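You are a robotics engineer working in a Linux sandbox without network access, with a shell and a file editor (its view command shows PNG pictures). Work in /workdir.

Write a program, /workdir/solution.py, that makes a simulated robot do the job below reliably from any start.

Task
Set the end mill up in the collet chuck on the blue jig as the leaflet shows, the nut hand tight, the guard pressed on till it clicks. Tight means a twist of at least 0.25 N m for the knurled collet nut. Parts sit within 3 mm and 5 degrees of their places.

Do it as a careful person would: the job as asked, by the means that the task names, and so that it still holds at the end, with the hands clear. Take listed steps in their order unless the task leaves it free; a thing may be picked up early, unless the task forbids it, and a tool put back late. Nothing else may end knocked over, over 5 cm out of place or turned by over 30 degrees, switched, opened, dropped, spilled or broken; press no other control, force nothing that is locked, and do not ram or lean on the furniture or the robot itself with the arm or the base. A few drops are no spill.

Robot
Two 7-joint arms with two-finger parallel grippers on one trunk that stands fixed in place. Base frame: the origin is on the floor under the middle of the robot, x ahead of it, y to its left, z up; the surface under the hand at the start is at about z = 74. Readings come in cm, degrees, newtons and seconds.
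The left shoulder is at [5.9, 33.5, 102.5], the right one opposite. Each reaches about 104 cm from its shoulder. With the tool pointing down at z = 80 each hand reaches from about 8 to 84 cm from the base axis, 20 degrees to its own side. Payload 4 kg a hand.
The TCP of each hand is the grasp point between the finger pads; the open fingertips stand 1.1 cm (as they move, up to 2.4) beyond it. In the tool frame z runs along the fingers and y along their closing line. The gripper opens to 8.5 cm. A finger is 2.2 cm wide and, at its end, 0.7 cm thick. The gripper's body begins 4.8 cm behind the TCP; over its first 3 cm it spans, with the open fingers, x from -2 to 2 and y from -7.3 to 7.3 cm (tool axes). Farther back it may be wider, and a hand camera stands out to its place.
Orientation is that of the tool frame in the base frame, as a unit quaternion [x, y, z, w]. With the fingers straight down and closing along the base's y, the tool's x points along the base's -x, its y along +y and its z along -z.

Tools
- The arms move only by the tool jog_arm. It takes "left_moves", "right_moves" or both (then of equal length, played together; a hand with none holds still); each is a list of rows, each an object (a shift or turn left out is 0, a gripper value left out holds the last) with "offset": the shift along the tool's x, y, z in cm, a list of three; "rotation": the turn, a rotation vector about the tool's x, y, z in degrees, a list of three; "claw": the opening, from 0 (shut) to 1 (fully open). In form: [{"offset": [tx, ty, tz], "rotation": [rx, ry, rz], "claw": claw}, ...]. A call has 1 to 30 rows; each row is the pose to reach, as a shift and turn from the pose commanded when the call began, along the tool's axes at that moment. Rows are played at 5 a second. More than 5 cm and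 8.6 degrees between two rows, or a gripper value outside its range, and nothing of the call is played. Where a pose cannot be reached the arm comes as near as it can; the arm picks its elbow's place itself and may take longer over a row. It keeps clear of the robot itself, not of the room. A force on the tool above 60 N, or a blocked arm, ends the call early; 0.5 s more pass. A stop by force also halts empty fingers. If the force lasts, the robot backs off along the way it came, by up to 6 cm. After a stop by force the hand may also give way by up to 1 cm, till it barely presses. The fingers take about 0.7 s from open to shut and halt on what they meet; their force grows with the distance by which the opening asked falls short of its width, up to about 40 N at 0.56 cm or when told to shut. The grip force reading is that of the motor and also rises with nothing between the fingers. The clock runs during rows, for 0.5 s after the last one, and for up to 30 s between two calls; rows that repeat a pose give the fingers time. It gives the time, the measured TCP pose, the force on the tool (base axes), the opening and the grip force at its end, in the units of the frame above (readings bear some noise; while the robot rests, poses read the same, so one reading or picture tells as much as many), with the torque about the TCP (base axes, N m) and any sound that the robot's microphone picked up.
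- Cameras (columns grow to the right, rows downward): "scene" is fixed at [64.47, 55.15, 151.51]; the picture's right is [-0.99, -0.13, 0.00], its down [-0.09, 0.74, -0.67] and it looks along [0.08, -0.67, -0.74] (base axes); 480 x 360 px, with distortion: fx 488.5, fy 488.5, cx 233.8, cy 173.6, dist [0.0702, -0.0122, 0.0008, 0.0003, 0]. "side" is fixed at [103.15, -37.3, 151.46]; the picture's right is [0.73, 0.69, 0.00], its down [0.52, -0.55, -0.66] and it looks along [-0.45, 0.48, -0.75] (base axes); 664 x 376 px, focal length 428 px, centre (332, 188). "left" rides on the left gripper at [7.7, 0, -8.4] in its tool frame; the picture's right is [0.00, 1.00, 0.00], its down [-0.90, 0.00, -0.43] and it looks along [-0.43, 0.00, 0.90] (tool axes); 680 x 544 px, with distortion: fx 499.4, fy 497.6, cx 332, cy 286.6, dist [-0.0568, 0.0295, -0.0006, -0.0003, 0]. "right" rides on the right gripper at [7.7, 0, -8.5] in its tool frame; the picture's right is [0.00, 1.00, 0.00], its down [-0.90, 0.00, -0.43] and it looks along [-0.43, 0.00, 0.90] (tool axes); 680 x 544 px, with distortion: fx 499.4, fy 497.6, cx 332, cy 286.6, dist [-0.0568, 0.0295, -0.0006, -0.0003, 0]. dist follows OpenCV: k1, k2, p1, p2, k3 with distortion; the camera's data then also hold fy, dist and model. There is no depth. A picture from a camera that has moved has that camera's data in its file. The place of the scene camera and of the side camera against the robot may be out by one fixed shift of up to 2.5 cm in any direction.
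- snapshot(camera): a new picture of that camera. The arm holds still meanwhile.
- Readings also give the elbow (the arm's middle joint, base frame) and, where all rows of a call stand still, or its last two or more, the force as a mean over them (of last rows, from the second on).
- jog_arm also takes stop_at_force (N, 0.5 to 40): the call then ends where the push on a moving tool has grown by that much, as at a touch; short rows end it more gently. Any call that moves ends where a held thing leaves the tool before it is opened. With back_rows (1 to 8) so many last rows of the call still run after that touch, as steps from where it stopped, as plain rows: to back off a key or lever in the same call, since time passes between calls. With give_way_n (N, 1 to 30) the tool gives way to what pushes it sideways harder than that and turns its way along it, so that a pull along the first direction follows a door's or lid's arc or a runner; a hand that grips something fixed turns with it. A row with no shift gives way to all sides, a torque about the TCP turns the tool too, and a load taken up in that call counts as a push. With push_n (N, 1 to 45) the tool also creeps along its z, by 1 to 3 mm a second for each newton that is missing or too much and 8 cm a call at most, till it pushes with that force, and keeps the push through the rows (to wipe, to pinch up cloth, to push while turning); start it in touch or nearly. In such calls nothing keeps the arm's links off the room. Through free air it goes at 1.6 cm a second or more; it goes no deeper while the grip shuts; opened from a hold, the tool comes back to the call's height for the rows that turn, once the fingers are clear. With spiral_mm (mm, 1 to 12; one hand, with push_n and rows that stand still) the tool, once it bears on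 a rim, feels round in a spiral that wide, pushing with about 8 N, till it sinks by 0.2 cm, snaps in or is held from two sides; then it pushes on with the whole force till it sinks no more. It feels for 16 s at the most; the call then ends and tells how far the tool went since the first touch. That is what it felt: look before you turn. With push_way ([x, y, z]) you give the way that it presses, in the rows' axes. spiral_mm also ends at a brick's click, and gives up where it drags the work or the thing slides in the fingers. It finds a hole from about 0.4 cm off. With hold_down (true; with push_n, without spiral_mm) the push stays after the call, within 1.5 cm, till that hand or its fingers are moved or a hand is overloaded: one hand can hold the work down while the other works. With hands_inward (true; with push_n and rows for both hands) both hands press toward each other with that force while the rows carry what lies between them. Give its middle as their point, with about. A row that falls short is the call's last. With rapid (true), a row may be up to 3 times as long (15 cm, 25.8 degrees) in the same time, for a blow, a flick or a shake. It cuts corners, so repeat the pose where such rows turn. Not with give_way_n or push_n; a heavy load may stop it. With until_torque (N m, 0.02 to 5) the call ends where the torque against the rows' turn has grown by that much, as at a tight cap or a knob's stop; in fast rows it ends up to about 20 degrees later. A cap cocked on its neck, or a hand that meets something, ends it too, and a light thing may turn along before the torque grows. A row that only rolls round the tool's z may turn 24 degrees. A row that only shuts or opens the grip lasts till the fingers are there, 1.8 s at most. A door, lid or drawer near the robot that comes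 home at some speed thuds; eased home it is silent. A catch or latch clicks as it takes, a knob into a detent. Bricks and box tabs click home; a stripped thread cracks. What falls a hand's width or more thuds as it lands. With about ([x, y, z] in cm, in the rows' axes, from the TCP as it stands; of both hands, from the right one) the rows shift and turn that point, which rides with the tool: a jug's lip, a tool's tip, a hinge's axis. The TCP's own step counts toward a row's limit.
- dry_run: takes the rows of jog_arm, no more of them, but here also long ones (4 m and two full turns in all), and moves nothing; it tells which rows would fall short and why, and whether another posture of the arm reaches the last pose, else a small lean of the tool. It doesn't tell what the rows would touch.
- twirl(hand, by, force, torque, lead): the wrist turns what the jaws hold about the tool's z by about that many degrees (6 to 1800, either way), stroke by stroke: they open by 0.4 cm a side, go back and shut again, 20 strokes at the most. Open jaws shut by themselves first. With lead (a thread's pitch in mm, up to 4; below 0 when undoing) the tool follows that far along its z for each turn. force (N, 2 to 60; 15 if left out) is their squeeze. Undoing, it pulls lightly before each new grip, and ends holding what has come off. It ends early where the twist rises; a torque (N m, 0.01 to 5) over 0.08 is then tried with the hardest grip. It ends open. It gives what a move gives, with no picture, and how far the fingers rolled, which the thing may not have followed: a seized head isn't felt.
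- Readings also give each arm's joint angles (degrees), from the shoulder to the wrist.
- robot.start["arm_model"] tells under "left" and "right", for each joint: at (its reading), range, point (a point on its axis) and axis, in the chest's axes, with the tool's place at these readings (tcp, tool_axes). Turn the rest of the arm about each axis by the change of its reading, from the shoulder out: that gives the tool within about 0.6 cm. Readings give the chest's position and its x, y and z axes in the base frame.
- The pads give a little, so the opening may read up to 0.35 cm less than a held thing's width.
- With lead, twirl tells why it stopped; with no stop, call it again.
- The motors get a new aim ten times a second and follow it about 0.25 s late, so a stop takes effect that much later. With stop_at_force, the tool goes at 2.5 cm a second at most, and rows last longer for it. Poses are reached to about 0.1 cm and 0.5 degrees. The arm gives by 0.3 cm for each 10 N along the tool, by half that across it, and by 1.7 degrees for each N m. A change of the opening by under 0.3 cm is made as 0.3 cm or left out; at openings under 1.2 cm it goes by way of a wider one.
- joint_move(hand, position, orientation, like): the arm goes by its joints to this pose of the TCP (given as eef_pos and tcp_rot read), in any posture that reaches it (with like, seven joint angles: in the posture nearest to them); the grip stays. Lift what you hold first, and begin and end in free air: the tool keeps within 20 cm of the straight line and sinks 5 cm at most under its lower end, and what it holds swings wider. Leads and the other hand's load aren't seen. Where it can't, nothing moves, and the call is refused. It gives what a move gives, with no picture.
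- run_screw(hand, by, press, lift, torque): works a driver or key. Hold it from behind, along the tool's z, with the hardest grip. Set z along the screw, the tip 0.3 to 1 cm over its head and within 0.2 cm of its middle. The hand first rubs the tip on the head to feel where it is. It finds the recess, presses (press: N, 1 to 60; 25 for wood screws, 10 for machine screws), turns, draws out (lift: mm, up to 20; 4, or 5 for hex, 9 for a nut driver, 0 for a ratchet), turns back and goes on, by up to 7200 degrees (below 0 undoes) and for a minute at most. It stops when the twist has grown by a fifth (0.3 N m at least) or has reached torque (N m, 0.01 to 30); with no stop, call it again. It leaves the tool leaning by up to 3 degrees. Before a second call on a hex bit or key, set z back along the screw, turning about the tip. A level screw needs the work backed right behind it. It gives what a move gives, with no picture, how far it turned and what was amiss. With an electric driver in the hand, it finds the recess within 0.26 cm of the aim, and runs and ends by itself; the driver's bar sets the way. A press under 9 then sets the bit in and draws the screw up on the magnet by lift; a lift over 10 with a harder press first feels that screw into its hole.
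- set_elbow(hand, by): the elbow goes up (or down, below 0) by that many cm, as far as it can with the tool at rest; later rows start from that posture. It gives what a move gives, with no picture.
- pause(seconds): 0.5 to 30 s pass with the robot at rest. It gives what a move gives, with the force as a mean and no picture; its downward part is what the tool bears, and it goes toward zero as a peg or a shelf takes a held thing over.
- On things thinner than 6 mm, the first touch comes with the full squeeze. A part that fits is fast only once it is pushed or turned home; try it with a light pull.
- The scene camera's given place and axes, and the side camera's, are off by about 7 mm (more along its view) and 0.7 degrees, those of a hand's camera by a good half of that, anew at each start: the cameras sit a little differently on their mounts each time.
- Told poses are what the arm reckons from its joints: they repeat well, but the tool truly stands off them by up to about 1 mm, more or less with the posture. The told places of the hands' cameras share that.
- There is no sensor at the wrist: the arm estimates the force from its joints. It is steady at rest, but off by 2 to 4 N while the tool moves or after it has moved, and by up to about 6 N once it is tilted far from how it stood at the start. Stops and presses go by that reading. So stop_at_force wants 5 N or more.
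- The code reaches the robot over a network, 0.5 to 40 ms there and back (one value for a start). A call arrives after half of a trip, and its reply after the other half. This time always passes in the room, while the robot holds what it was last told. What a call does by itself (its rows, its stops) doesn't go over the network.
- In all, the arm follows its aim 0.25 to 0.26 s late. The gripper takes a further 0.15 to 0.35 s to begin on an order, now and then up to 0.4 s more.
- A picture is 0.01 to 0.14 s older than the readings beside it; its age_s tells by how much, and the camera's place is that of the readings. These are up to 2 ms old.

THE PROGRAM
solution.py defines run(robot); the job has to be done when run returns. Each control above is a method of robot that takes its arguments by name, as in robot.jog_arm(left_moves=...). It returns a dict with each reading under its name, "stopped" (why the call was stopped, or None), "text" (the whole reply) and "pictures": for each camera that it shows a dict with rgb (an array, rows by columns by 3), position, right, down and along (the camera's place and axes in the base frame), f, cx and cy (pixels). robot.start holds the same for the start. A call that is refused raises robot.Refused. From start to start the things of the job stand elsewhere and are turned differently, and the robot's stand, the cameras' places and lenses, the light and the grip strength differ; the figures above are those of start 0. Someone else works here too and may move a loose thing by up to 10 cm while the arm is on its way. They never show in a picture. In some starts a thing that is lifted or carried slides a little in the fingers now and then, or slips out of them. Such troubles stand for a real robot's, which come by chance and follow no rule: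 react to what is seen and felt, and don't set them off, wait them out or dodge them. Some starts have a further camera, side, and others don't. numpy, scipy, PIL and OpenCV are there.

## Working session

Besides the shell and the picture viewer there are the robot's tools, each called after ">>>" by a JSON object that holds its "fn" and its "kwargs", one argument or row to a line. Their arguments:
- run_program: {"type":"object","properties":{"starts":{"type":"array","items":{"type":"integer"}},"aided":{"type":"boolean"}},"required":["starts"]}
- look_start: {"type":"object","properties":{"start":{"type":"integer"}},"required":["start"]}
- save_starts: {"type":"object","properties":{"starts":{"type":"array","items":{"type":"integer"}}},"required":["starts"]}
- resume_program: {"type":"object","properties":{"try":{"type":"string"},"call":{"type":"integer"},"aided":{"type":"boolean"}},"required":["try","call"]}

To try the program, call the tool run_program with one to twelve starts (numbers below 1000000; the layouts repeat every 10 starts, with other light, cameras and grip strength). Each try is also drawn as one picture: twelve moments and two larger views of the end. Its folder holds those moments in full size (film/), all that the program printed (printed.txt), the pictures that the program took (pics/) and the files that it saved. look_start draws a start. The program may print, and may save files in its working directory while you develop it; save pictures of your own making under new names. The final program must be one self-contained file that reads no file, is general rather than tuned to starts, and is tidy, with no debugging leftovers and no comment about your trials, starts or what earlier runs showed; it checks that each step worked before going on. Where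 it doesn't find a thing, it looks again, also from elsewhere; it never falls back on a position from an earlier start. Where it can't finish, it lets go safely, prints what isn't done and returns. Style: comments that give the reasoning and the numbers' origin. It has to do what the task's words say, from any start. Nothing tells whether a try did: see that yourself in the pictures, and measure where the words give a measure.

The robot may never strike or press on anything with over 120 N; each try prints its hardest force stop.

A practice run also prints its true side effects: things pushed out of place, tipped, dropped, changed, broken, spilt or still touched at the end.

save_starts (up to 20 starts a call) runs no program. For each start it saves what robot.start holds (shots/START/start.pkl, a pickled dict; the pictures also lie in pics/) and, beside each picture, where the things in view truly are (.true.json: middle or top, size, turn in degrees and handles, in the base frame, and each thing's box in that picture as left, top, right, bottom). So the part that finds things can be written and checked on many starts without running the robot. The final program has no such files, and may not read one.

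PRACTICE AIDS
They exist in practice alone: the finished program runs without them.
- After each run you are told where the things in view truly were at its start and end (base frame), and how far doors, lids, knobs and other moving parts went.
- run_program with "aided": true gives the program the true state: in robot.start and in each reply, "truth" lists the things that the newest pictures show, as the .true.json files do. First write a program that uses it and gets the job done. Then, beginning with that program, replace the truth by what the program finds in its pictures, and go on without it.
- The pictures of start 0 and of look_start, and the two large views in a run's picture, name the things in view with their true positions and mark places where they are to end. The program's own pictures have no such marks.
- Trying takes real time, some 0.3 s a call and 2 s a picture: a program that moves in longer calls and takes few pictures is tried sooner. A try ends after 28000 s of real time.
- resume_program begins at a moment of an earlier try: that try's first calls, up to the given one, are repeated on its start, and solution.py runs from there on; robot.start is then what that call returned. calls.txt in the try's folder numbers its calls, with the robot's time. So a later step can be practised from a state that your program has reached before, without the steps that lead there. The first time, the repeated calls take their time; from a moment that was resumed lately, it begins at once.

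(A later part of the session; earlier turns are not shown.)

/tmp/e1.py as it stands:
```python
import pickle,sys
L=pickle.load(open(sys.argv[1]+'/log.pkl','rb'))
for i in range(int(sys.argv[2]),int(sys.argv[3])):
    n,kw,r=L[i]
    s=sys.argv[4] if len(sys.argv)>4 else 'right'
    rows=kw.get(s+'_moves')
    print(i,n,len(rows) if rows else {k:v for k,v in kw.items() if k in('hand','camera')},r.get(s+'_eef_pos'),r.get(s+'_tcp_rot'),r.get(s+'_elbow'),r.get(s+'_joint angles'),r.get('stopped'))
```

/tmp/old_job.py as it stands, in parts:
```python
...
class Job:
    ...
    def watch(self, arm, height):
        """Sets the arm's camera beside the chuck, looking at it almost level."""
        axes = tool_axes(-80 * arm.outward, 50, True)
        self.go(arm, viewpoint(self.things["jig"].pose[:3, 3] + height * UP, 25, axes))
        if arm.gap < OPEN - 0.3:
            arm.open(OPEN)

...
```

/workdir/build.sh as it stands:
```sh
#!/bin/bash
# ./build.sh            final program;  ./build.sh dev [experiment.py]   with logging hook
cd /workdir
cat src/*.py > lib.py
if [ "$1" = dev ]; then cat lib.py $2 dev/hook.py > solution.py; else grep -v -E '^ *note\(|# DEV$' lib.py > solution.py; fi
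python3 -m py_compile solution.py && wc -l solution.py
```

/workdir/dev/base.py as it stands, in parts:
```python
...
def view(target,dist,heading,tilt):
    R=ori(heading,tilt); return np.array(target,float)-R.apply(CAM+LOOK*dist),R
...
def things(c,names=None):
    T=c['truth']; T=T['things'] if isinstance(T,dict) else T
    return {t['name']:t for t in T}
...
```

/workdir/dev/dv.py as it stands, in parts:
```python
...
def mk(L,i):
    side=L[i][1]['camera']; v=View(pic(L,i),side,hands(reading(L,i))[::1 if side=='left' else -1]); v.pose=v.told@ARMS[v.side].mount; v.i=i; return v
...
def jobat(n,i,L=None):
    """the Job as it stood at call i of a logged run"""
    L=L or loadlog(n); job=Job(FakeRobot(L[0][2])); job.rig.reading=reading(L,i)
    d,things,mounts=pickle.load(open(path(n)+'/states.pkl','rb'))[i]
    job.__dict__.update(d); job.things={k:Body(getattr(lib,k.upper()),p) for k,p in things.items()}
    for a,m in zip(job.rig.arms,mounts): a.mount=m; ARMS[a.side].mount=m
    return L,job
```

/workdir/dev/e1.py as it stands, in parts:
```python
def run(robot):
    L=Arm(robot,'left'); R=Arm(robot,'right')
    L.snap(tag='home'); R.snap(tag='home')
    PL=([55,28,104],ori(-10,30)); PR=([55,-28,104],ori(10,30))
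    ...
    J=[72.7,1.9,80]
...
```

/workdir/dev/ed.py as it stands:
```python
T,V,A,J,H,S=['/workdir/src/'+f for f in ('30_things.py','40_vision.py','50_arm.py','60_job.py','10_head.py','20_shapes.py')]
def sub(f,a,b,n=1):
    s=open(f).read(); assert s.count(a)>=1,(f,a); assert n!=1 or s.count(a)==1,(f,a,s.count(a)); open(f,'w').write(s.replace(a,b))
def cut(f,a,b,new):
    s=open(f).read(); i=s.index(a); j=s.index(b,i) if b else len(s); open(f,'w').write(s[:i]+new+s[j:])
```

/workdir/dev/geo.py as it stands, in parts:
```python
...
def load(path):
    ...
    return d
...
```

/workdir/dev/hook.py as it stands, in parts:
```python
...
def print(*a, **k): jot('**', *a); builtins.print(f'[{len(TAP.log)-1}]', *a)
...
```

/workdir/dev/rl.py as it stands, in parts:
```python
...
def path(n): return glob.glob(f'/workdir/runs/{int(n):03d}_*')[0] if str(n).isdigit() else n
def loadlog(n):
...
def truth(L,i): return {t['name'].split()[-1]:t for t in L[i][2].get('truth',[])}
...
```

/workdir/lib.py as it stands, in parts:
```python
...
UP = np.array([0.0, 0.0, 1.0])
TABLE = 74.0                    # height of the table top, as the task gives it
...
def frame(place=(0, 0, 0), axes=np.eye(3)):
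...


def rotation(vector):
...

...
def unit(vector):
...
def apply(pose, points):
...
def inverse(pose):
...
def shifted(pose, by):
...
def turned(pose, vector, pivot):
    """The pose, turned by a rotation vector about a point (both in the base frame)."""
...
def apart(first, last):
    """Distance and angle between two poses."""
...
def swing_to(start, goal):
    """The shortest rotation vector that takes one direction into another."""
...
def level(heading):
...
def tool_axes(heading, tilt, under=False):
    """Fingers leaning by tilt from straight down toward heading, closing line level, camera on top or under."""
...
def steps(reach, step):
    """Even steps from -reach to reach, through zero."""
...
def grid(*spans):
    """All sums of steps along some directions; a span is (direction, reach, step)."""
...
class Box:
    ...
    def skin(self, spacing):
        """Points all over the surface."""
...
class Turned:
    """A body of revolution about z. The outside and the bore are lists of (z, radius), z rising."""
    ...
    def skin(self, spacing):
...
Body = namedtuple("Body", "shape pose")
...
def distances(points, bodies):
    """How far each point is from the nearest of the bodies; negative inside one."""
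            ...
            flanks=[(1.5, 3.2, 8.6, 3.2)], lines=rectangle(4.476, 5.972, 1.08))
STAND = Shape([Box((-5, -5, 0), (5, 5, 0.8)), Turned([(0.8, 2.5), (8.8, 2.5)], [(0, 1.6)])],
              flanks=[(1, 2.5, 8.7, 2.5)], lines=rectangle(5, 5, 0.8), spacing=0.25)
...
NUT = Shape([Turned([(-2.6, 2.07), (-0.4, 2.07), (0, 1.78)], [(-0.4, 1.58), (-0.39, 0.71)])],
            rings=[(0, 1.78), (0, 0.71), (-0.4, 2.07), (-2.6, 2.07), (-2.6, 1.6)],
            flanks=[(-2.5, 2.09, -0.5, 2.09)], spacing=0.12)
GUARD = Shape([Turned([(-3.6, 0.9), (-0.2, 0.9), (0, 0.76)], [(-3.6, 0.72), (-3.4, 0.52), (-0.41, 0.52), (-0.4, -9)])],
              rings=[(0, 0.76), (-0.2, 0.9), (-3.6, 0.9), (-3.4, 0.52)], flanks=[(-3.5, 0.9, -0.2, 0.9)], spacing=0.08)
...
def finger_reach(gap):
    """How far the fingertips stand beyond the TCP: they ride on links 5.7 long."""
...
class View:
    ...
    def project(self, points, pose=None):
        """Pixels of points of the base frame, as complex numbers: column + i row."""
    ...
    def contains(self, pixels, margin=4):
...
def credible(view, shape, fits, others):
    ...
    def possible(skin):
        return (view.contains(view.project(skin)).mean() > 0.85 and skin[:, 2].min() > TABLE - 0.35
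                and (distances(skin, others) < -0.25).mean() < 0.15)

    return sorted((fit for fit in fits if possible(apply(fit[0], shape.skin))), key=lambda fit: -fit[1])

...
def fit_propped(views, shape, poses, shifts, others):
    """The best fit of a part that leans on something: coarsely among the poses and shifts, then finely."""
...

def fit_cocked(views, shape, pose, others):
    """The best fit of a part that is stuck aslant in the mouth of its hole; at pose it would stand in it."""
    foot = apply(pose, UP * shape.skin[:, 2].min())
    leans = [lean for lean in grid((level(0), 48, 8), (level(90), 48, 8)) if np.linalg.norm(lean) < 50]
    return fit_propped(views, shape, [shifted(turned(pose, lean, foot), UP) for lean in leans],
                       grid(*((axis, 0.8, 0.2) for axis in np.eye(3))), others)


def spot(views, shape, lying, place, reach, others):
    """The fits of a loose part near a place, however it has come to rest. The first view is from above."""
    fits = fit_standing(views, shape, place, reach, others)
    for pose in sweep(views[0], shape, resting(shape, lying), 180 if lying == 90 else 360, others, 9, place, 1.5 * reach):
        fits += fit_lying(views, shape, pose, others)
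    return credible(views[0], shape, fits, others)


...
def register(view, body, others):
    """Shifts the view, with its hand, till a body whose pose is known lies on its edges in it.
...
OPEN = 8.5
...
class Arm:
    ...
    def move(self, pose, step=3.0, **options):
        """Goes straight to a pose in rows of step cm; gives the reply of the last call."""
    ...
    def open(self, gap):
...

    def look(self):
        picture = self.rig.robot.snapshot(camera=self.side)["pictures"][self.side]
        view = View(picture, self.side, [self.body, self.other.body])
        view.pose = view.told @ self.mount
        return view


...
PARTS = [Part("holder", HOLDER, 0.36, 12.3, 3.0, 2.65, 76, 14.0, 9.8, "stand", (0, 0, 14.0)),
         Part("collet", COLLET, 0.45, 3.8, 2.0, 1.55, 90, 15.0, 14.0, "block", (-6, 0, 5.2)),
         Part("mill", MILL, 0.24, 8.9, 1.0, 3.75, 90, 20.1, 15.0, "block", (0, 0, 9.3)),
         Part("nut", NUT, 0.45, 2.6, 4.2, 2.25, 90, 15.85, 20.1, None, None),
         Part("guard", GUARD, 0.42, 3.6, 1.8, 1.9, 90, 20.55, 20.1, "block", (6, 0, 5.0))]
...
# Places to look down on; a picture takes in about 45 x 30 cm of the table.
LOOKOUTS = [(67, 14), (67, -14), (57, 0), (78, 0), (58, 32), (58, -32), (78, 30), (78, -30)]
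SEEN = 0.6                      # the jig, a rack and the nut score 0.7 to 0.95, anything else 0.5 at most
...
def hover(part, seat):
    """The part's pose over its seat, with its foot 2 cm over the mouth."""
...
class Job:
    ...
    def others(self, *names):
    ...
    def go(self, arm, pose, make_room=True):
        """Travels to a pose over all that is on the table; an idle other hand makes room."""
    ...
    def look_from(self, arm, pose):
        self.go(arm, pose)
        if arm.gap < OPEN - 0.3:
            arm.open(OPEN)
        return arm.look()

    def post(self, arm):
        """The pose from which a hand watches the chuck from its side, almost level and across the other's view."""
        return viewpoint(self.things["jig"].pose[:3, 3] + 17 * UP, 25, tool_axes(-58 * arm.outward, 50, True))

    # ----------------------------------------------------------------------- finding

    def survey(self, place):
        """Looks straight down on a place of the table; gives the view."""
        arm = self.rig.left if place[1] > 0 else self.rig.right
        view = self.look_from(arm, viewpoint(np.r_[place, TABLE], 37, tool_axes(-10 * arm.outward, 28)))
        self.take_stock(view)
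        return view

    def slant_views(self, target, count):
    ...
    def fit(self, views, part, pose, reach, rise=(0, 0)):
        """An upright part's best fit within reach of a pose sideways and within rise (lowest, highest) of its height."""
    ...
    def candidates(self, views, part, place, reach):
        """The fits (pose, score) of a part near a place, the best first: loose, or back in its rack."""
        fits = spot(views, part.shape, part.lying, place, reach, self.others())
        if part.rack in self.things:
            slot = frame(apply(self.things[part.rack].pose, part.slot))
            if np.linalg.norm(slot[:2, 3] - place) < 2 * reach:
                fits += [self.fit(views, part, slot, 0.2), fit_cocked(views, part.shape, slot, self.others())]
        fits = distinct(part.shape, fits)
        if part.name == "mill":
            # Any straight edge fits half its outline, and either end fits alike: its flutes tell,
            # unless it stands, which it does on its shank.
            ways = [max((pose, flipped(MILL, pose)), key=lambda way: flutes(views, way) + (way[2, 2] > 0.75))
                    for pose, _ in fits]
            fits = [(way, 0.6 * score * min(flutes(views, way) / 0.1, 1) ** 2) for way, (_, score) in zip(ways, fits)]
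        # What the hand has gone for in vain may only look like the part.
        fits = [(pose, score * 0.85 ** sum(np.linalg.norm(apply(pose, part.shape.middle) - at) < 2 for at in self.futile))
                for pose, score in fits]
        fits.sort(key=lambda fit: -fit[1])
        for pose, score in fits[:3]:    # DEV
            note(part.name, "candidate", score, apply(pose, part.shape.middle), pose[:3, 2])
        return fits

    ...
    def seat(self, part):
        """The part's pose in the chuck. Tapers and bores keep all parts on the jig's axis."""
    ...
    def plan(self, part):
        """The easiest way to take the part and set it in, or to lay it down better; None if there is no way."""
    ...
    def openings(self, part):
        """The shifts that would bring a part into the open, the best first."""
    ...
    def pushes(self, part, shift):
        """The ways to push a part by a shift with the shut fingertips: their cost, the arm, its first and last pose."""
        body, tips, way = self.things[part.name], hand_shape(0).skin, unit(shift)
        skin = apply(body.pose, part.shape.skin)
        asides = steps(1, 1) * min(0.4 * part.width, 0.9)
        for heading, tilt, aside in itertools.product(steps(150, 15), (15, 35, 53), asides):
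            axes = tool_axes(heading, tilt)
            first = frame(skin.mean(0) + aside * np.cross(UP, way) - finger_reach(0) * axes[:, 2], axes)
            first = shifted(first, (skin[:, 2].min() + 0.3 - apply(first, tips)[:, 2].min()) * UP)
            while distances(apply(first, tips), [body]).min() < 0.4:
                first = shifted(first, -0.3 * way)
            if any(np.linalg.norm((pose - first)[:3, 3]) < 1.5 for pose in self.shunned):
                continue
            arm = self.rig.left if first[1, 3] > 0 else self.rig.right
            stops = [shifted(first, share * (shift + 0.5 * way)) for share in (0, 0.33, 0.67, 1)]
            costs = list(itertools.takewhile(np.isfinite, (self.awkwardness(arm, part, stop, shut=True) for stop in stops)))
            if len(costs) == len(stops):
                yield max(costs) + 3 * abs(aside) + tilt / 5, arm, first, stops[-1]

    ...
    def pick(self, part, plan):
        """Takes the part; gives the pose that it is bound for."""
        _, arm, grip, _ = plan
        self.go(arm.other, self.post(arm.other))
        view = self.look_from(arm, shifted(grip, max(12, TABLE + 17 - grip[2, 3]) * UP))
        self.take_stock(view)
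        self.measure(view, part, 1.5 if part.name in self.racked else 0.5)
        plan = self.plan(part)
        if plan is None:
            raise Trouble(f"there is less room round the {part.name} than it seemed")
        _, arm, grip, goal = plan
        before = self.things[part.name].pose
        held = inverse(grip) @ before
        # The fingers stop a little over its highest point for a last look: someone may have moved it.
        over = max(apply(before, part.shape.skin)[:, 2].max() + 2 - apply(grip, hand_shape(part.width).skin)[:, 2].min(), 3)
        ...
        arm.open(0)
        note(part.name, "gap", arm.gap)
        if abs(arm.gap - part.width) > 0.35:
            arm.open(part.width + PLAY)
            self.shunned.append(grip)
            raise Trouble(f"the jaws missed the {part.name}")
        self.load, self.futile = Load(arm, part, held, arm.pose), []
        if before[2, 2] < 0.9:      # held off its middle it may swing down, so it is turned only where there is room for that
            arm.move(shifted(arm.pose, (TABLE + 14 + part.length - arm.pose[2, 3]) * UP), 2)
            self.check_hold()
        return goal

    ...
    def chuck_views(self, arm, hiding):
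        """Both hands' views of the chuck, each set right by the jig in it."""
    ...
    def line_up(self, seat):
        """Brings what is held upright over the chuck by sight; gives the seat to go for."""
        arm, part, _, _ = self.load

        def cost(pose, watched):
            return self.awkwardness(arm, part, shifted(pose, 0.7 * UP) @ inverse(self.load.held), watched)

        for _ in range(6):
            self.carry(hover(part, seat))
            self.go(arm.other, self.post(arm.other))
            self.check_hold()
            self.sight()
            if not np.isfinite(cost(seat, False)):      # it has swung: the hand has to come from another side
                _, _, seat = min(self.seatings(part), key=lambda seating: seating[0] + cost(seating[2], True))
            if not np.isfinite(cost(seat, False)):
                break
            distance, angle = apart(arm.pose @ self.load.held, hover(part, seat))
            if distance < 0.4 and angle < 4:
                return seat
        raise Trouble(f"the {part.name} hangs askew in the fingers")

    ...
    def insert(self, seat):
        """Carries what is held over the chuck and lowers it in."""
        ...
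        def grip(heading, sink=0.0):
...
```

View /tmp/a61.png

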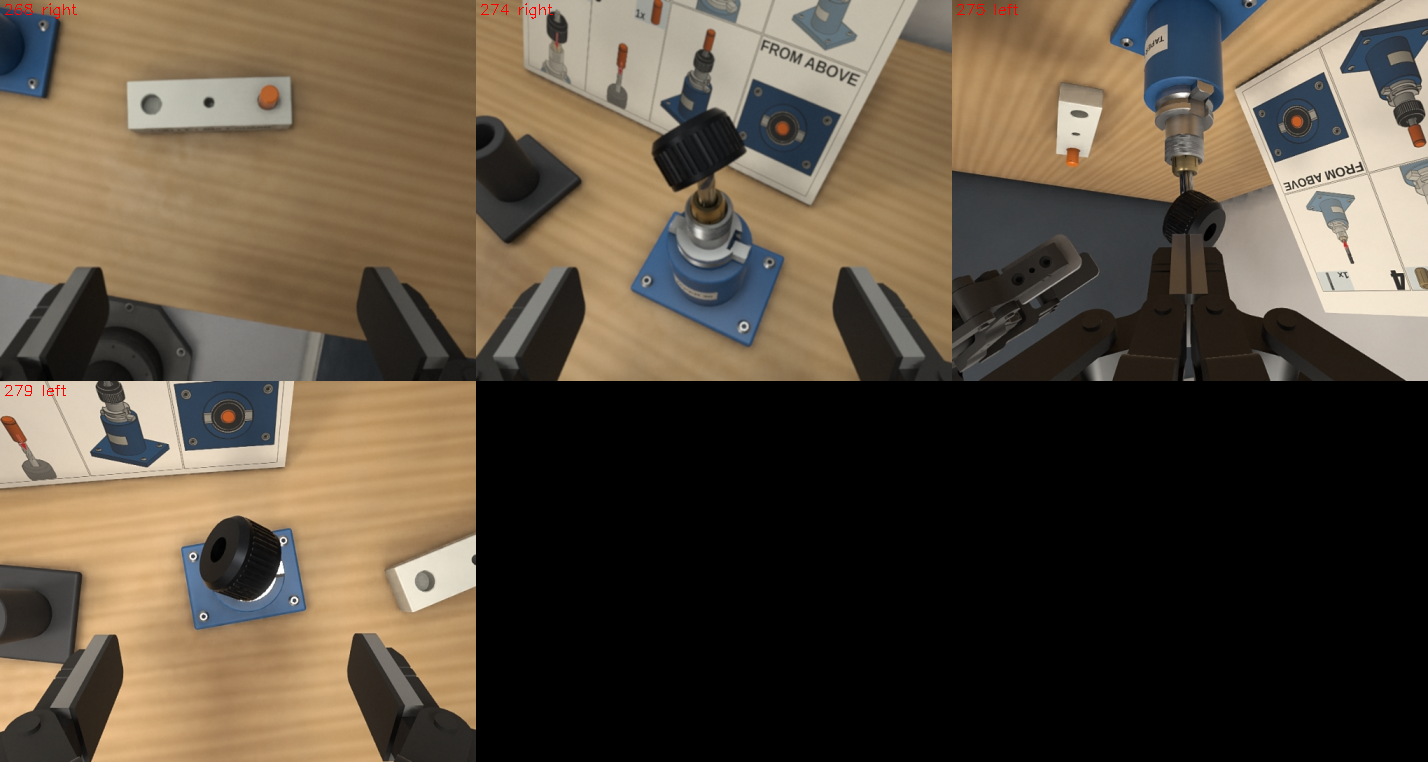

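View /tmp/a.png

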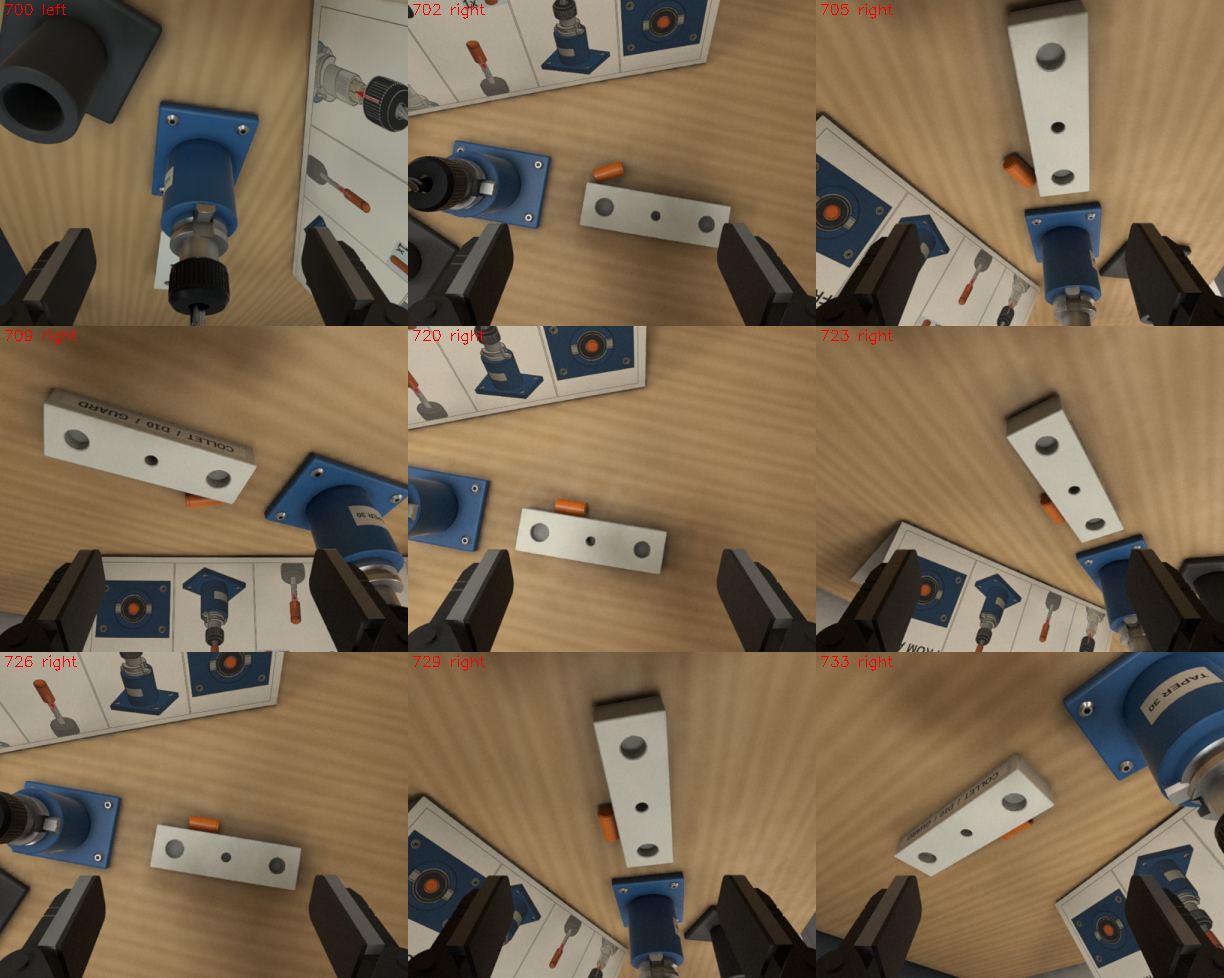

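```bash
cd /workdir && awk -F'[][ ]' '{n=$2+0; if ($0 ~ /^\[/) cur=n; if (cur>=117 && cur<=137) print}' runs/036_start62/notes.txt | grep -v -E "surveyed" | cut -c1-220; echo; awk -F'[][ ]' '{n=$2+0; if ($0 ~ /^\[/) cur=n; if (cur>=306 && cur<=337) print}' runs/036_start62/notes.txt | grep -v -E "surveyed" | cut -c1-220;  python3 /tmp/e1.py runs/036_start62 124 132 | cut -c1-250; echo; awk -F'[][ ]' '{n=$2+0; if ($0 ~ /^\[/) cur=n; if (cur>=415 && cur<=460) print}' runs/036_start64/notes.txt | grep -v -E "surveyed" | cut -c1-220;  python3 /tmp/e1.py runs/036_start64 426 456 left | cut -c1-250
```

```text
[117 620s] collet candidate 0.52 [74.17 -9.99 77.52] [0.67 0.75 0.01]   T [74.3, -10.0, 77.6] -42.0 90 [76.2, 79.0]
[117 620s] collet candidate 0.15 [ 73.03 -10.76  78.49] [-0.  0.  1.]   T [74.3, -10.0, 77.6] -42.0 90 [76.2, 79.0]
[117 620s] collet found 0.52 @[75.44 -8.57 77.55] yaw 48.0 axis [0.67 0.75 0.01] [74.17 -9.99 77.52] False   T [74.3, -10.0, 77.6] -42.0 90 [76.2, 79.0]
[117 622s] plan 29.22 right 48.29 @[75.06 -8.99 78.93] yaw 48.3 axis [ 0.15  0.17 -0.98] then @[71.93  1.19 88.41] yaw -140.2 axis [0.75 0.63 0.21]
[121 648s] collet measured 0.60 @[75.48 -8.39 77.54] yaw 47.9 axis [0.67 0.75 0.01]   T [74.3, -10.0, 77.6] -42.0 90 [76.2, 79.0]
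[121 651s] plan 27.75 right 48.22 @[75.1  -8.82 78.93] yaw 48.2 axis [ 0.15  0.17 -0.98] then @[71.93  1.19 88.41] yaw -140.2 axis [0.75 0.63 0.21]
[124 665s] collet measured 0.71 @[75.48 -8.45 77.54] yaw 48.2 axis [0.66 0.75 0.01]   T [74.3, -10.0, 77.6] -42.0 90 [76.2, 79.0]
[127 674s] collet gap 1.91   T [73.8, -10.3, 77.6] -44.0 90 [76.1, 79.0]
[129 700s] 
** To put the collet in place: the right arm does not get to [72.  1. 93.].
[133 723s] collet lowered @[75.56 -8.43 77.62] yaw 45.2 axis [0.66 0.75 0.01] to go [0.07 0.02 0.08] [ 0.6 -1.4  1.8]   T [74.0, -10.3, 77.6] -44.0 90 [76.1, 79.0]

[306 1666s] mill DROPPED [-0.7   0.    1.06]   T [72.3, 1.9, 93.5] -108.0 0 [89.0, 97.9]
[314 1688s] mill held 0.37 @[ 73.53   2.65 100.58] yaw -0.1 axis [1.8 1.1] [73.26  2.48 91.69] expected [72.99  2.2  90.71]   T [72.7, 1.9, 93.4] -109.0 3 [89.0, 97.9]
[318 1694s] mill held 0.42 @[72.85  1.93 99.49] yaw -0.2 axis [2.1 1.8] [72.53  1.65 90.6 ] expected [73.09  2.26 91.1 ]   T [72.5, 1.6, 93.4] -109.0 1 [89.0, 97.9]
[322 1701s] mill held 0.54 @[72.74  1.79 97.8 ] yaw -0.4 axis [0.2 0. ] [72.71  1.78 88.9 ] expected [72.99  2.07 90.49]   T [72.7, 1.7, 93.5] -110.0 1 [89.0, 97.9]
[327 1708s] mill held 0.53 @[72.93  1.92 99.47] yaw 0.2 axis [-0.5 -0.3] [73.01  1.96 90.57] expected [73.13  2.08 90.94]   T [72.9, 1.9, 95.5] -110.0 1 [91.1, 100.0]
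[330 1711s] mill held 0.51 @[ 73.     2.33 100.42] yaw -0.3 axis [0.7 0.6] [72.89  2.23 91.52] expected [73.    2.32 90.93]   T [72.9, 2.2, 95.9] -110.0 1 [91.4, 100.3]
[333 1716s] mill held 0.55 @[73.02  2.   99.42] yaw -0.4 axis [-0.5 -0.4] [73.1   2.06 90.52] expected [73.2   2.13 90.99]   T [73.0, 2.0, 95.3] -110.0 1 [90.8, 99.7]
[333 1716s] 
** To put the mill in place: the mill hangs askew in the fingers.
   >> 336 ['heard: thud', 'stopped in row 5 (right hand): the held thing left the tool']
[336 1722s] mill slipped @[ 72.23 -10.22 101.02] yaw 50.5 axis [ 0.31  0.38 -0.87]   T [68.3, -4.9, 74.5] -107.0 90 [73.8, 75.2]
[336 1722s] 
** To find the mill: the mill slipped out of the fingers.
124 snapshot {'camera': 'right'} None None None None None
125 jog_arm 1 [75.24, -8.83, 82.23] [0.908, 0.404, 0.102, -0.045] [43.92, -28.5, 120.19] [7.7, 65.5, -28.2, 44.0, 21.5, 63.1, 22.1] None
126 jog_arm 9 [75.02, -8.96, 78.85] [0.907, 0.407, 0.101, -0.045] [44.61, -29.0, 118.69] [6.8, 67.7, -29.7, 46.2, 24.1, 59.5, 21.4] None
127 jog_arm 3 [75.07, -8.87, 79.0] [0.906, 0.407, 0.102, -0.046] [44.6, -29.0, 118.79] [6.8, 67.6, -29.7, 46.1, 24.0, 59.6, 21.4] None
128 jog_arm 7 [74.98, -8.93, 91.66] [0.907, 0.407, 0.101, -0.045] [42.39, -28.22, 123.0] [8.6, 61.2, -30.3, 35.4, 21.3, 75.7, 23.6] None
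129 joint_move {'hand': 'left'} [75.01, -8.96, 91.69] [0.907, 0.407, 0.101, -0.045] [42.39, -28.22, 123.0] [8.5, 61.2, -30.3, 35.5, 21.3, 75.6, 23.6] None
130 pause {} [75.01, -8.96, 91.69] [0.907, 0.407, 0.101, -0.045] [42.39, -28.22, 123.0] [8.5, 61.2, -30.3, 35.5, 21.3, 75.6, 23.6] None
131 jog_arm 1 [75.05, -8.89, 92.74] [0.907, 0.407, 0.101, -0.044] [42.3, -27.92, 123.11] [9.0, 61.1, -30.3, 33.6, 21.1, 77.4, 23.9] None

[415 1871s] collet candidate 0.55 [90.02 23.89 75.  ] [-0.94  0.35 -0.  ]   T [90.0, 23.7, 75.0] 68.0 90 [73.8, 76.2]
[415 1871s] collet candidate 0.07 [89.95 26.85 74.99] [0.29 0.96 0.  ]   T [90.0, 23.7, 75.0] 68.0 90 [73.8, 76.2]
[415 1871s] collet found 0.55 @[91.8  23.22 75.  ] yaw 161.3 axis [ 0.94 -0.35  0.  ] [90.02 23.89 75.  ] False   T [90.0, 23.7, 75.0] 68.0 90 [73.8, 76.2]
[415 1880s] plan 16.81 left -20.66 @[87.4  24.88 76.51] yaw 159.3 axis [ 0.6  -0.23 -0.77] then @[72.56  3.46 89.79] yaw -70.0 axis [ 0.26 -0.72 -0.64]
[419 1897s] collet measured 0.54 @[88.22 24.6  75.  ] yaw -18.4 axis [-0.92  0.39 -0.  ]   T [90.0, 23.7, 75.0] 68.0 90 [73.8, 76.2]
[419 1902s] plan 16.03 left -22.80 @[87.4  24.94 76.51] yaw 157.2 axis [ 0.59 -0.25 -0.77] then @[72.56  3.46 89.79] yaw -70.0 axis [ 0.26 -0.72 -0.64]
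[425 1912s] collet measured 0.72 @[88.41 24.39 74.94] yaw -21.5 axis [-0.93  0.37 -0.  ]   T [90.0, 23.7, 75.0] 68.0 90 [73.8, 76.2]
[428 1916s] collet gap 1.91   T [90.1, 23.7, 75.0] 67.0 90 [73.7, 76.2]
   >> REFUSED joint_move it found no way there; nothing moved
   >> REFUSED joint_move it found no way there; nothing moved
   >> REFUSED joint_move it found no way there; nothing moved
   >> 436 ['left hand out of reach, approached as far as the arm can: row 1 (row 1: joint 7 at its end (1 is at the shoulder); short by 0.3 cm and 2.0 degrees)']
   >> 437 ['left hand out of reach, approached as far as the arm can: row 1 (row 1: joint 7 at its end (1 is at the shoulder); short by 1.2 cm and 6.0 degrees)']
   >> 439 ['left hand out of reach, approached as far as the arm can: row 1 (row 1: joint 7 at its end (1 is at the shoulder); short by 1.0 cm and 0.0 degrees)']
   >> REFUSED joint_move it found no way there; nothing moved
   >> 441 ['left hand out of reach, approached as far as the arm can: row 1 (row 1: joint 7 at its end (1 is at the shoulder); short by 1.0 cm and 0.0 degrees)']
   >> REFUSED joint_move it found no way there; nothing moved
   >> 443 ['left hand out of reach, approached as far as the arm can: row 1 (row 1: joint 7 at its end (1 is at the shoulder); short by 1.0 cm and 0.0 degrees)']
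   >> REFUSED joint_move it found no way there; nothing moved
   >> 445 ['left hand out of reach, approached as far as the arm can: row 1 (row 1: joint 7 at its end (1 is at the shoulder); short by 1.0 cm and 0.0 degrees)']
   >> REFUSED joint_move it found no way there; nothing moved
   >> 447 ['left hand out of reach, approached as far as the arm can: row 1 (row 1: joint 7 at its end (1 is at the shoulder); short by 1.0 cm and 0.0 degrees)']
   >> REFUSED joint_move it found no way there; nothing moved
   >> 449 ['left hand out of reach, approached as far as the arm can: row 1 (row 1: joint 7 at its end (1 is at the shoulder); short by 1.0 cm and 0.0 degrees)']
   >> REFUSED joint_move it found no way there; nothing moved
   >> 451 ['left hand out of reach, approached as far as the arm can: row 1 (row 1: joint 7 at its end (1 is at the shoulder); short by 1.3 cm and 6.0 degrees)']
   >> 452 ['left hand out of reach, approached as far as the arm can: row 1 (row 1: joint 7 at its end (1 is at the shoulder); short by 1.3 cm and 6.0 degrees)']
[452 1955s] 
** To put the collet in place: the left arm does not get to [73.  3. 95.].
[456 1966s] collet lowered @[88.44 24.43 75.12] yaw 102.8 axis [-0.93  0.37  0.  ] to go [0.03 0.04 0.18] [1.6 2.2 0. ]   T [90.1, 23.8, 75.0] 68.0 89 [73.7, 76.3]
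426 jog_arm 1 [87.56, 24.69, 79.43] [0.188, 0.921, -0.069, 0.334] [43.7, 35.98, 121.0] [-3.8, 64.0, -9.5, 61.6, -23.0, 19.4, -135.3] None
427 jog_arm 8 [87.55, 24.7, 76.49] [0.182, 0.921, -0.071, 0.337] [44.51, 36.6, 119.2] [-4.6, 66.8, -11.3, 62.0, -23.7, 16.1, -133.4] None
428 jog_arm 3 [87.57, 24.73, 76.55] [0.182, 0.921, -0.07, 0.338] [44.39, 36.7, 119.18] [-4.6, 66.8, -11.3, 62.1, -23.7, 15.9, -133.3] None
429 jog_arm 7 [87.57, 24.63, 89.8] [0.183, 0.921, -0.067, 0.338] [40.48, 34.11, 126.49] [-0.9, 55.2, -3.2, 59.5, -24.3, 29.5, -140.2] None
430 jog_arm 2 [87.56, 24.82, 91.83] [0.183, 0.921, -0.067, 0.338] [40.02, 33.9, 127.3] [-0.6, 53.9, -2.1, 58.4, -24.1, 32.1, -141.2] None
431 jog_arm 6 [87.58, 24.83, 108.21] [0.181, 0.92, -0.071, 0.34] [37.59, 32.71, 130.21] [1.5, 48.6, 4.4, 38.7, -21.9, 56.2, -151.2] None
432 joint_move {'hand': 'left'} None None None None None
433 joint_move {'hand': 'left'} None None None None None
434 joint_move {'hand': 'left'} None None None None None
435 jog_arm 4 [84.72, 20.78, 105.73] [-0.022, 0.958, -0.151, 0.243] [38.9, 27.1, 128.01] [11.2, 52.2, 30.0, 34.1, -43.4, 70.2, -175.1] None
436 jog_arm 5 [84.15, 19.99, 105.21] [-0.062, 0.959, -0.162, 0.223] [40.4, 22.41, 124.4] [18.6, 57.9, 64.9, 33.8, -74.6, 81.0, -175.6] None
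437 jog_arm 6 [84.05, 19.85, 105.11] [-0.068, 0.958, -0.168, 0.221] [41.1, 21.1, 122.4] [20.4, 60.9, 78.7, 34.8, -87.8, 85.4, -175.3] None
438 joint_move {'hand': 'right'} [84.05, 19.88, 105.15] [-0.068, 0.958, -0.167, 0.221] [41.1, 21.1, 122.4] [20.3, 60.9, 78.7, 34.8, -87.7, 85.4, -175.3] None
439 jog_arm 1 [83.96, 19.9, 105.56] [-0.064, 0.959, -0.168, 0.221] [41.39, 21.19, 122.01] [20.2, 61.5, 81.9, 34.0, -90.8, 87.0, -175.4] None
440 joint_move {'hand': 'left'} None None None None None
441 jog_arm 1 [83.91, 19.74, 106.1] [-0.063, 0.958, -0.167, 0.225] [41.1, 20.97, 122.29] [20.5, 61.0, 82.1, 34.1, -90.5, 86.8, -175.4] None
442 joint_move {'hand': 'left'} None None None None None
443 jog_arm 1 [83.73, 19.62, 106.58] [-0.059, 0.958, -0.167, 0.224] [41.08, 21.21, 122.49] [20.3, 60.7, 81.8, 33.6, -90.3, 87.3, -175.4] None
444 joint_move {'hand': 'left'} None None None None None
445 jog_arm 1 [83.7, 19.49, 107.11] [-0.058, 0.958, -0.165, 0.228] [40.9, 21.0, 122.8] [20.7, 60.2, 82.0, 33.7, -90.0, 87.1, -175.4] None
446 joint_move {'hand': 'left'} None None None None None
447 jog_arm 1 [83.6, 19.44, 107.56] [-0.058, 0.958, -0.165, 0.228] [40.8, 21.19, 123.01] [20.4, 59.9, 81.9, 32.9, -89.8, 87.4, -176.0] None
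448 joint_move {'hand': 'left'} None None None None None
449 jog_arm 1 [83.55, 19.31, 108.04] [-0.052, 0.957, -0.165, 0.23] [40.69, 21.2, 123.19] [20.4, 59.6, 81.8, 32.7, -89.6, 87.5, -175.7] None
450 joint_move {'hand': 'left'} None None None None None
451 jog_arm 6 [83.46, 19.26, 108.0] [-0.053, 0.956, -0.169, 0.232] [40.5, 20.9, 123.3] [21.0, 59.4, 81.7, 34.1, -89.8, 87.2, -174.9] None
452 jog_arm 6 [83.39, 19.24, 107.91] [-0.058, 0.957, -0.169, 0.229] [40.5, 20.99, 123.3] [20.9, 59.5, 81.7, 33.9, -89.6, 87.4, -175.7] None
453 pause {} [83.39, 19.24, 107.91] [-0.058, 0.957, -0.169, 0.229] [40.5, 20.99, 123.3] [20.9, 59.5, 81.7, 33.9, -89.7, 87.4, -175.7] None
454 jog_arm 6 [87.53, 24.72, 93.27] [0.178, 0.922, -0.066, 0.338] [41.69, 16.38, 117.4] [26.4, 68.4, 76.7, 59.3, -98.6, 66.8, -120.6] None
455 jog_arm 5 [87.59, 24.75, 81.24] [0.178, 0.922, -0.066, 0.336] [43.32, 15.52, 111.21] [26.5, 77.3, 71.5, 63.9, -107.8, 60.1, -111.1] None
```

```bash
cd /workdir && python3 - <<'EOF'
import sys; sys.path.insert(0,'dev')
from ed import *
sub(T,'Turned([(0.8, 2.5), (8.8, 2.5)], [(0, 1.6)])]','Turned([(0.8, 2.5), (8.8, 2.5)])]')
sub(V,'''        return (view.contains(view.project(skin)).mean() > 0.85 and skin[:, 2].min() > TABLE - 0.35
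                and (distances(skin, others) < -0.25).mean() < 0.15)
''','''        return (view.contains(view.project(skin)).mean() > 0.85 and skin[:, 2].min() > TABLE - 0.35
                and (distances(skin, others) < -0.25).mean() < 0.15
                and distances((skin.min(0) + skin.max(0))[None] / 2, others)[0] > 0.2)
''')
cut(V,'def fit_cocked','def spot','''def fit_cocked(views, shape, pose, pivot, others):
    """The best fit of a part that has caught aslant; upright it would be at pose, and it leans about pivot (its own z)."""
    leans = [lean for lean in grid((level(0), 56, 8), (level(90), 56, 8)) if np.linalg.norm(lean) < 62]
    return fit_propped(views, shape, [turned(pose, lean, apply(pose, pivot * UP)) for lean in leans],
                       grid(*((axis, 0.8, 0.2) for axis in np.eye(3))), others)


''')
sub(J,'''                fits += [self.fit(views, part, slot, 0.2), fit_cocked(views, part.shape, slot, self.others())]
''','''                fits += [self.fit(views, part, slot, 0.2),      # in its hole, or with its foot in the hole's mouth
                         fit_cocked(views, part.shape, shifted(slot, UP), -part.length, self.others())]
''')
sub(J,'''        self.go(arm.other, self.post(arm.other))
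        arm.open(OPEN)
        pose, score = self.fit(self.chuck_views(arm, [Body(part.shape, seat)]), part, seat, 0.4, (-0.6, 4))
''','''        self.watch(arm.other)
        arm.open(OPEN)
        views = self.chuck_views(arm, [Body(part.shape, seat)])
        pose, score = self.fit(views, part, seat, 0.4, (-0.6, 4))
        if score < part.least and part.name == "nut":           # it may hang on the mill's tip like a hat
            hanging = shifted(self.things["jig"].pose, (part.mouth + 0.2) * UP)
            pose, score = fit_cocked(views, NUT, hanging, -part.length / 2, self.others("nut"))
''')
sub(J,'self.go(arm.other, self.post(arm.other))','self.watch(arm.other)',n=0)
sub(J,'''    # ----------------------------------------------------------------------- finding
''','''    def watch(self, arm):
        self.go(arm, self.post(arm))
        arm.clear_view()

    # ----------------------------------------------------------------------- finding
''')
sub(J,'''        if arm.gap < OPEN - 0.3:
            arm.open(OPEN)
        return arm.look()
''','''        arm.clear_view()
        return arm.look()
''')
sub(J,'''        self.watch(arm.other)
        arm.open(OPEN)
''','''        self.watch(arm.other)
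        arm.clear_view()
''')
sub(A,'''    def look(self):''','''    def clear_view(self):
        """Opens the jaws, which otherwise stand in the camera's way."""
        if self.gap < OPEN - 0.3:
            self.open(OPEN)

    def look(self):''')
sub(J,'arm.move(shifted(arm.pose, (TABLE + 14 + part.length - arm.pose[2, 3]) * UP), 2)','arm.move(shifted(arm.pose, max(TABLE + 14 + part.length - arm.pose[2, 3], 5) * UP), 2)')
sub(J,'''            distance, angle = apart(arm.pose @ self.load.held, hover(part, seat))
            if distance < 0.4 and angle < 4:
''','''            pose, goal = arm.pose @ self.load.held, hover(part, seat)
            if np.linalg.norm((pose - goal)[:3, 3] / (0.4, 0.4, 1)) < 1 and apart(pose, goal)[1] < 4:
''')
sub(J,'(78, 30), (78, -30)]','(78, 30), (78, -30), (87, 24), (87, -24)]')
cut(J,'        asides = steps','            if any(np.linalg.norm((pose - first)','''        for heading, tilt, aside in itertools.product(steps(150, 15), (15, 35, 53), steps(1.4, 0.7)):
            axes = tool_axes(heading, tilt)
            first = frame(skin.mean(0) + aside * np.cross(UP, way) - finger_reach(0) * axes[:, 2], axes)
            first = shifted(first, (skin[:, 2].min() + 0.3 - apply(first, tips)[:, 2].min()) * UP)
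            if distances(apply(first, tips), [body]).min() > -0.15:         # they would slip past it
                continue
            while distances(apply(first, tips), [body]).min() < 0.4:
                first = shifted(first, -0.3 * way)
''')
EOF
./build.sh; python3 dev/lint.py
cat > /tmp/n6.py <<'EOF'
from dv import *
def show(job,P):
    t=time.time()
    for n,sh in enumerate(job.openings(P)):
        R=sorted(job.pushes(P,sh),key=lambda p:p[0])
        for c,a,f,l in R[:3]: print('  ',n,round(time.time()-t),round(c,1),a.side,f[:3,3],f[:3,2],(l-f)[:3,3],apply(f,(0,0,2.5)))
        if R: break
    else: print('none',round(time.time()-t))
L,job=jobat('runs/036_start62',759); P=PARTS[4]
job.things['guard']=Body(GUARD,frame((75.99,-16.08,74.64),rotation(swing_to(UP,unit(np.array([.03,-1,-.05])))))); show(job,P)
L,job=jobat('runs/036_start62',709,L); 
job.things['guard']=Body(GUARD,frame((75.85,-9.28,74.75),rotation(swing_to(UP,unit(np.array([-.47,.88,0])))))); show(job,P)
for run,a in (('runs/036_start61',274),('runs/036_start64',None)):
    L=loadlog(run)
    if a is None: a=[i for i in range(590,610) if L[i][0]=='snapshot'][0]
    L,job=jobat(run,a,L); P=PARTS[3]
    V=[register(mk(L,i),job.things['jig'],job.others('jig')) for i in (a,a+1)]
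    t=time.time(); print(job.fit(V,P,job.seat(P),.4,(-.6,4))[1])
    pose,s=fit_cocked(V,NUT,shifted(job.things['jig'].pose,20.3*UP),-1.3,job.others('nut')); print(time.time()-t,s,apply(pose,NUT.middle),pose[:3,2],truth(L,a)['nut'])
    job.things['nut']=Body(NUT,pose); p=job.plan(P); print(p.cost,p.arm.side,p.grip[:3,3],p.grip[:3,2],p.grip[:3,1],(p.goal@inverse(pose)@p.grip)[:3,2:].T)
EOF
timeout 550 ./py /tmp/n6.py
```

```text
1653 solution.py
unused def run
1654 lines
   0 7 14.4 right [ 76.69 -18.18  76.66] [ 0.26  0.   -0.97] [0.  8.5 0. ] [ 77.34 -18.18  74.25]
   0 7 14.4 right [ 76.71 -18.05  76.66] [ 0.25  0.07 -0.97] [0.  8.5 0. ] [ 77.34 -17.88  74.25]
   0 7 14.6 right [ 76.88 -18.34  76.66] [ 0.18  0.18 -0.97] [0.  8.5 0. ] [ 77.34 -17.88  74.25]
   11 55 15.7 right [75.46 -7.14 76.75] [ 0.18  0.18 -0.97] [  4.28 -11.75   0.  ] [75.92 -6.68 74.33]
   11 55 31.7 right [76.21 -7.83 76.6 ] [ 0.15  0.55 -0.82] [  4.28 -11.75   0.  ] [76.58 -6.44 74.55]
0.1136667467403062
8.19232702255249 0.6769224123330674 [73.45  2.91 92.91] [0.4  0.72 0.56] {'name': 'knurled collet nut', 'centre': [73.4, 2.9, 92.9], 'size': [4.2, 4.2, 2.6], 'yaw': -154.0, 'tilt': 57, 'foot_top_z': [90.0, 95.9]}
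10.110320034295835 left [73.24  3.32 94.34] [ 0.33 -0.04 -0.94] [ 0.73 -0.63  0.28] [[ 0.16 -0.89 -0.42]
 [72.82  3.12 89.47]]
0.20172801030019602
10.711570024490356 0.6856268625823354 [73.06  1.41 93.03] [ 0.04 -0.84  0.54] {'name': 'knurled collet nut', 'centre': [73.0, 1.4, 93.0], 'size': [4.2, 4.2, 2.6], 'yaw': -7.0, 'tilt': 57, 'foot_top_z': [90.1, 95.9]}
9.433493585383069 left [72.86  1.52 94.34] [ 0.19 -0.33 -0.92] [-0.98 -0.14 -0.15] [[ 0.17 -0.96 -0.21]
 [72.88  3.2  89.04]]
```

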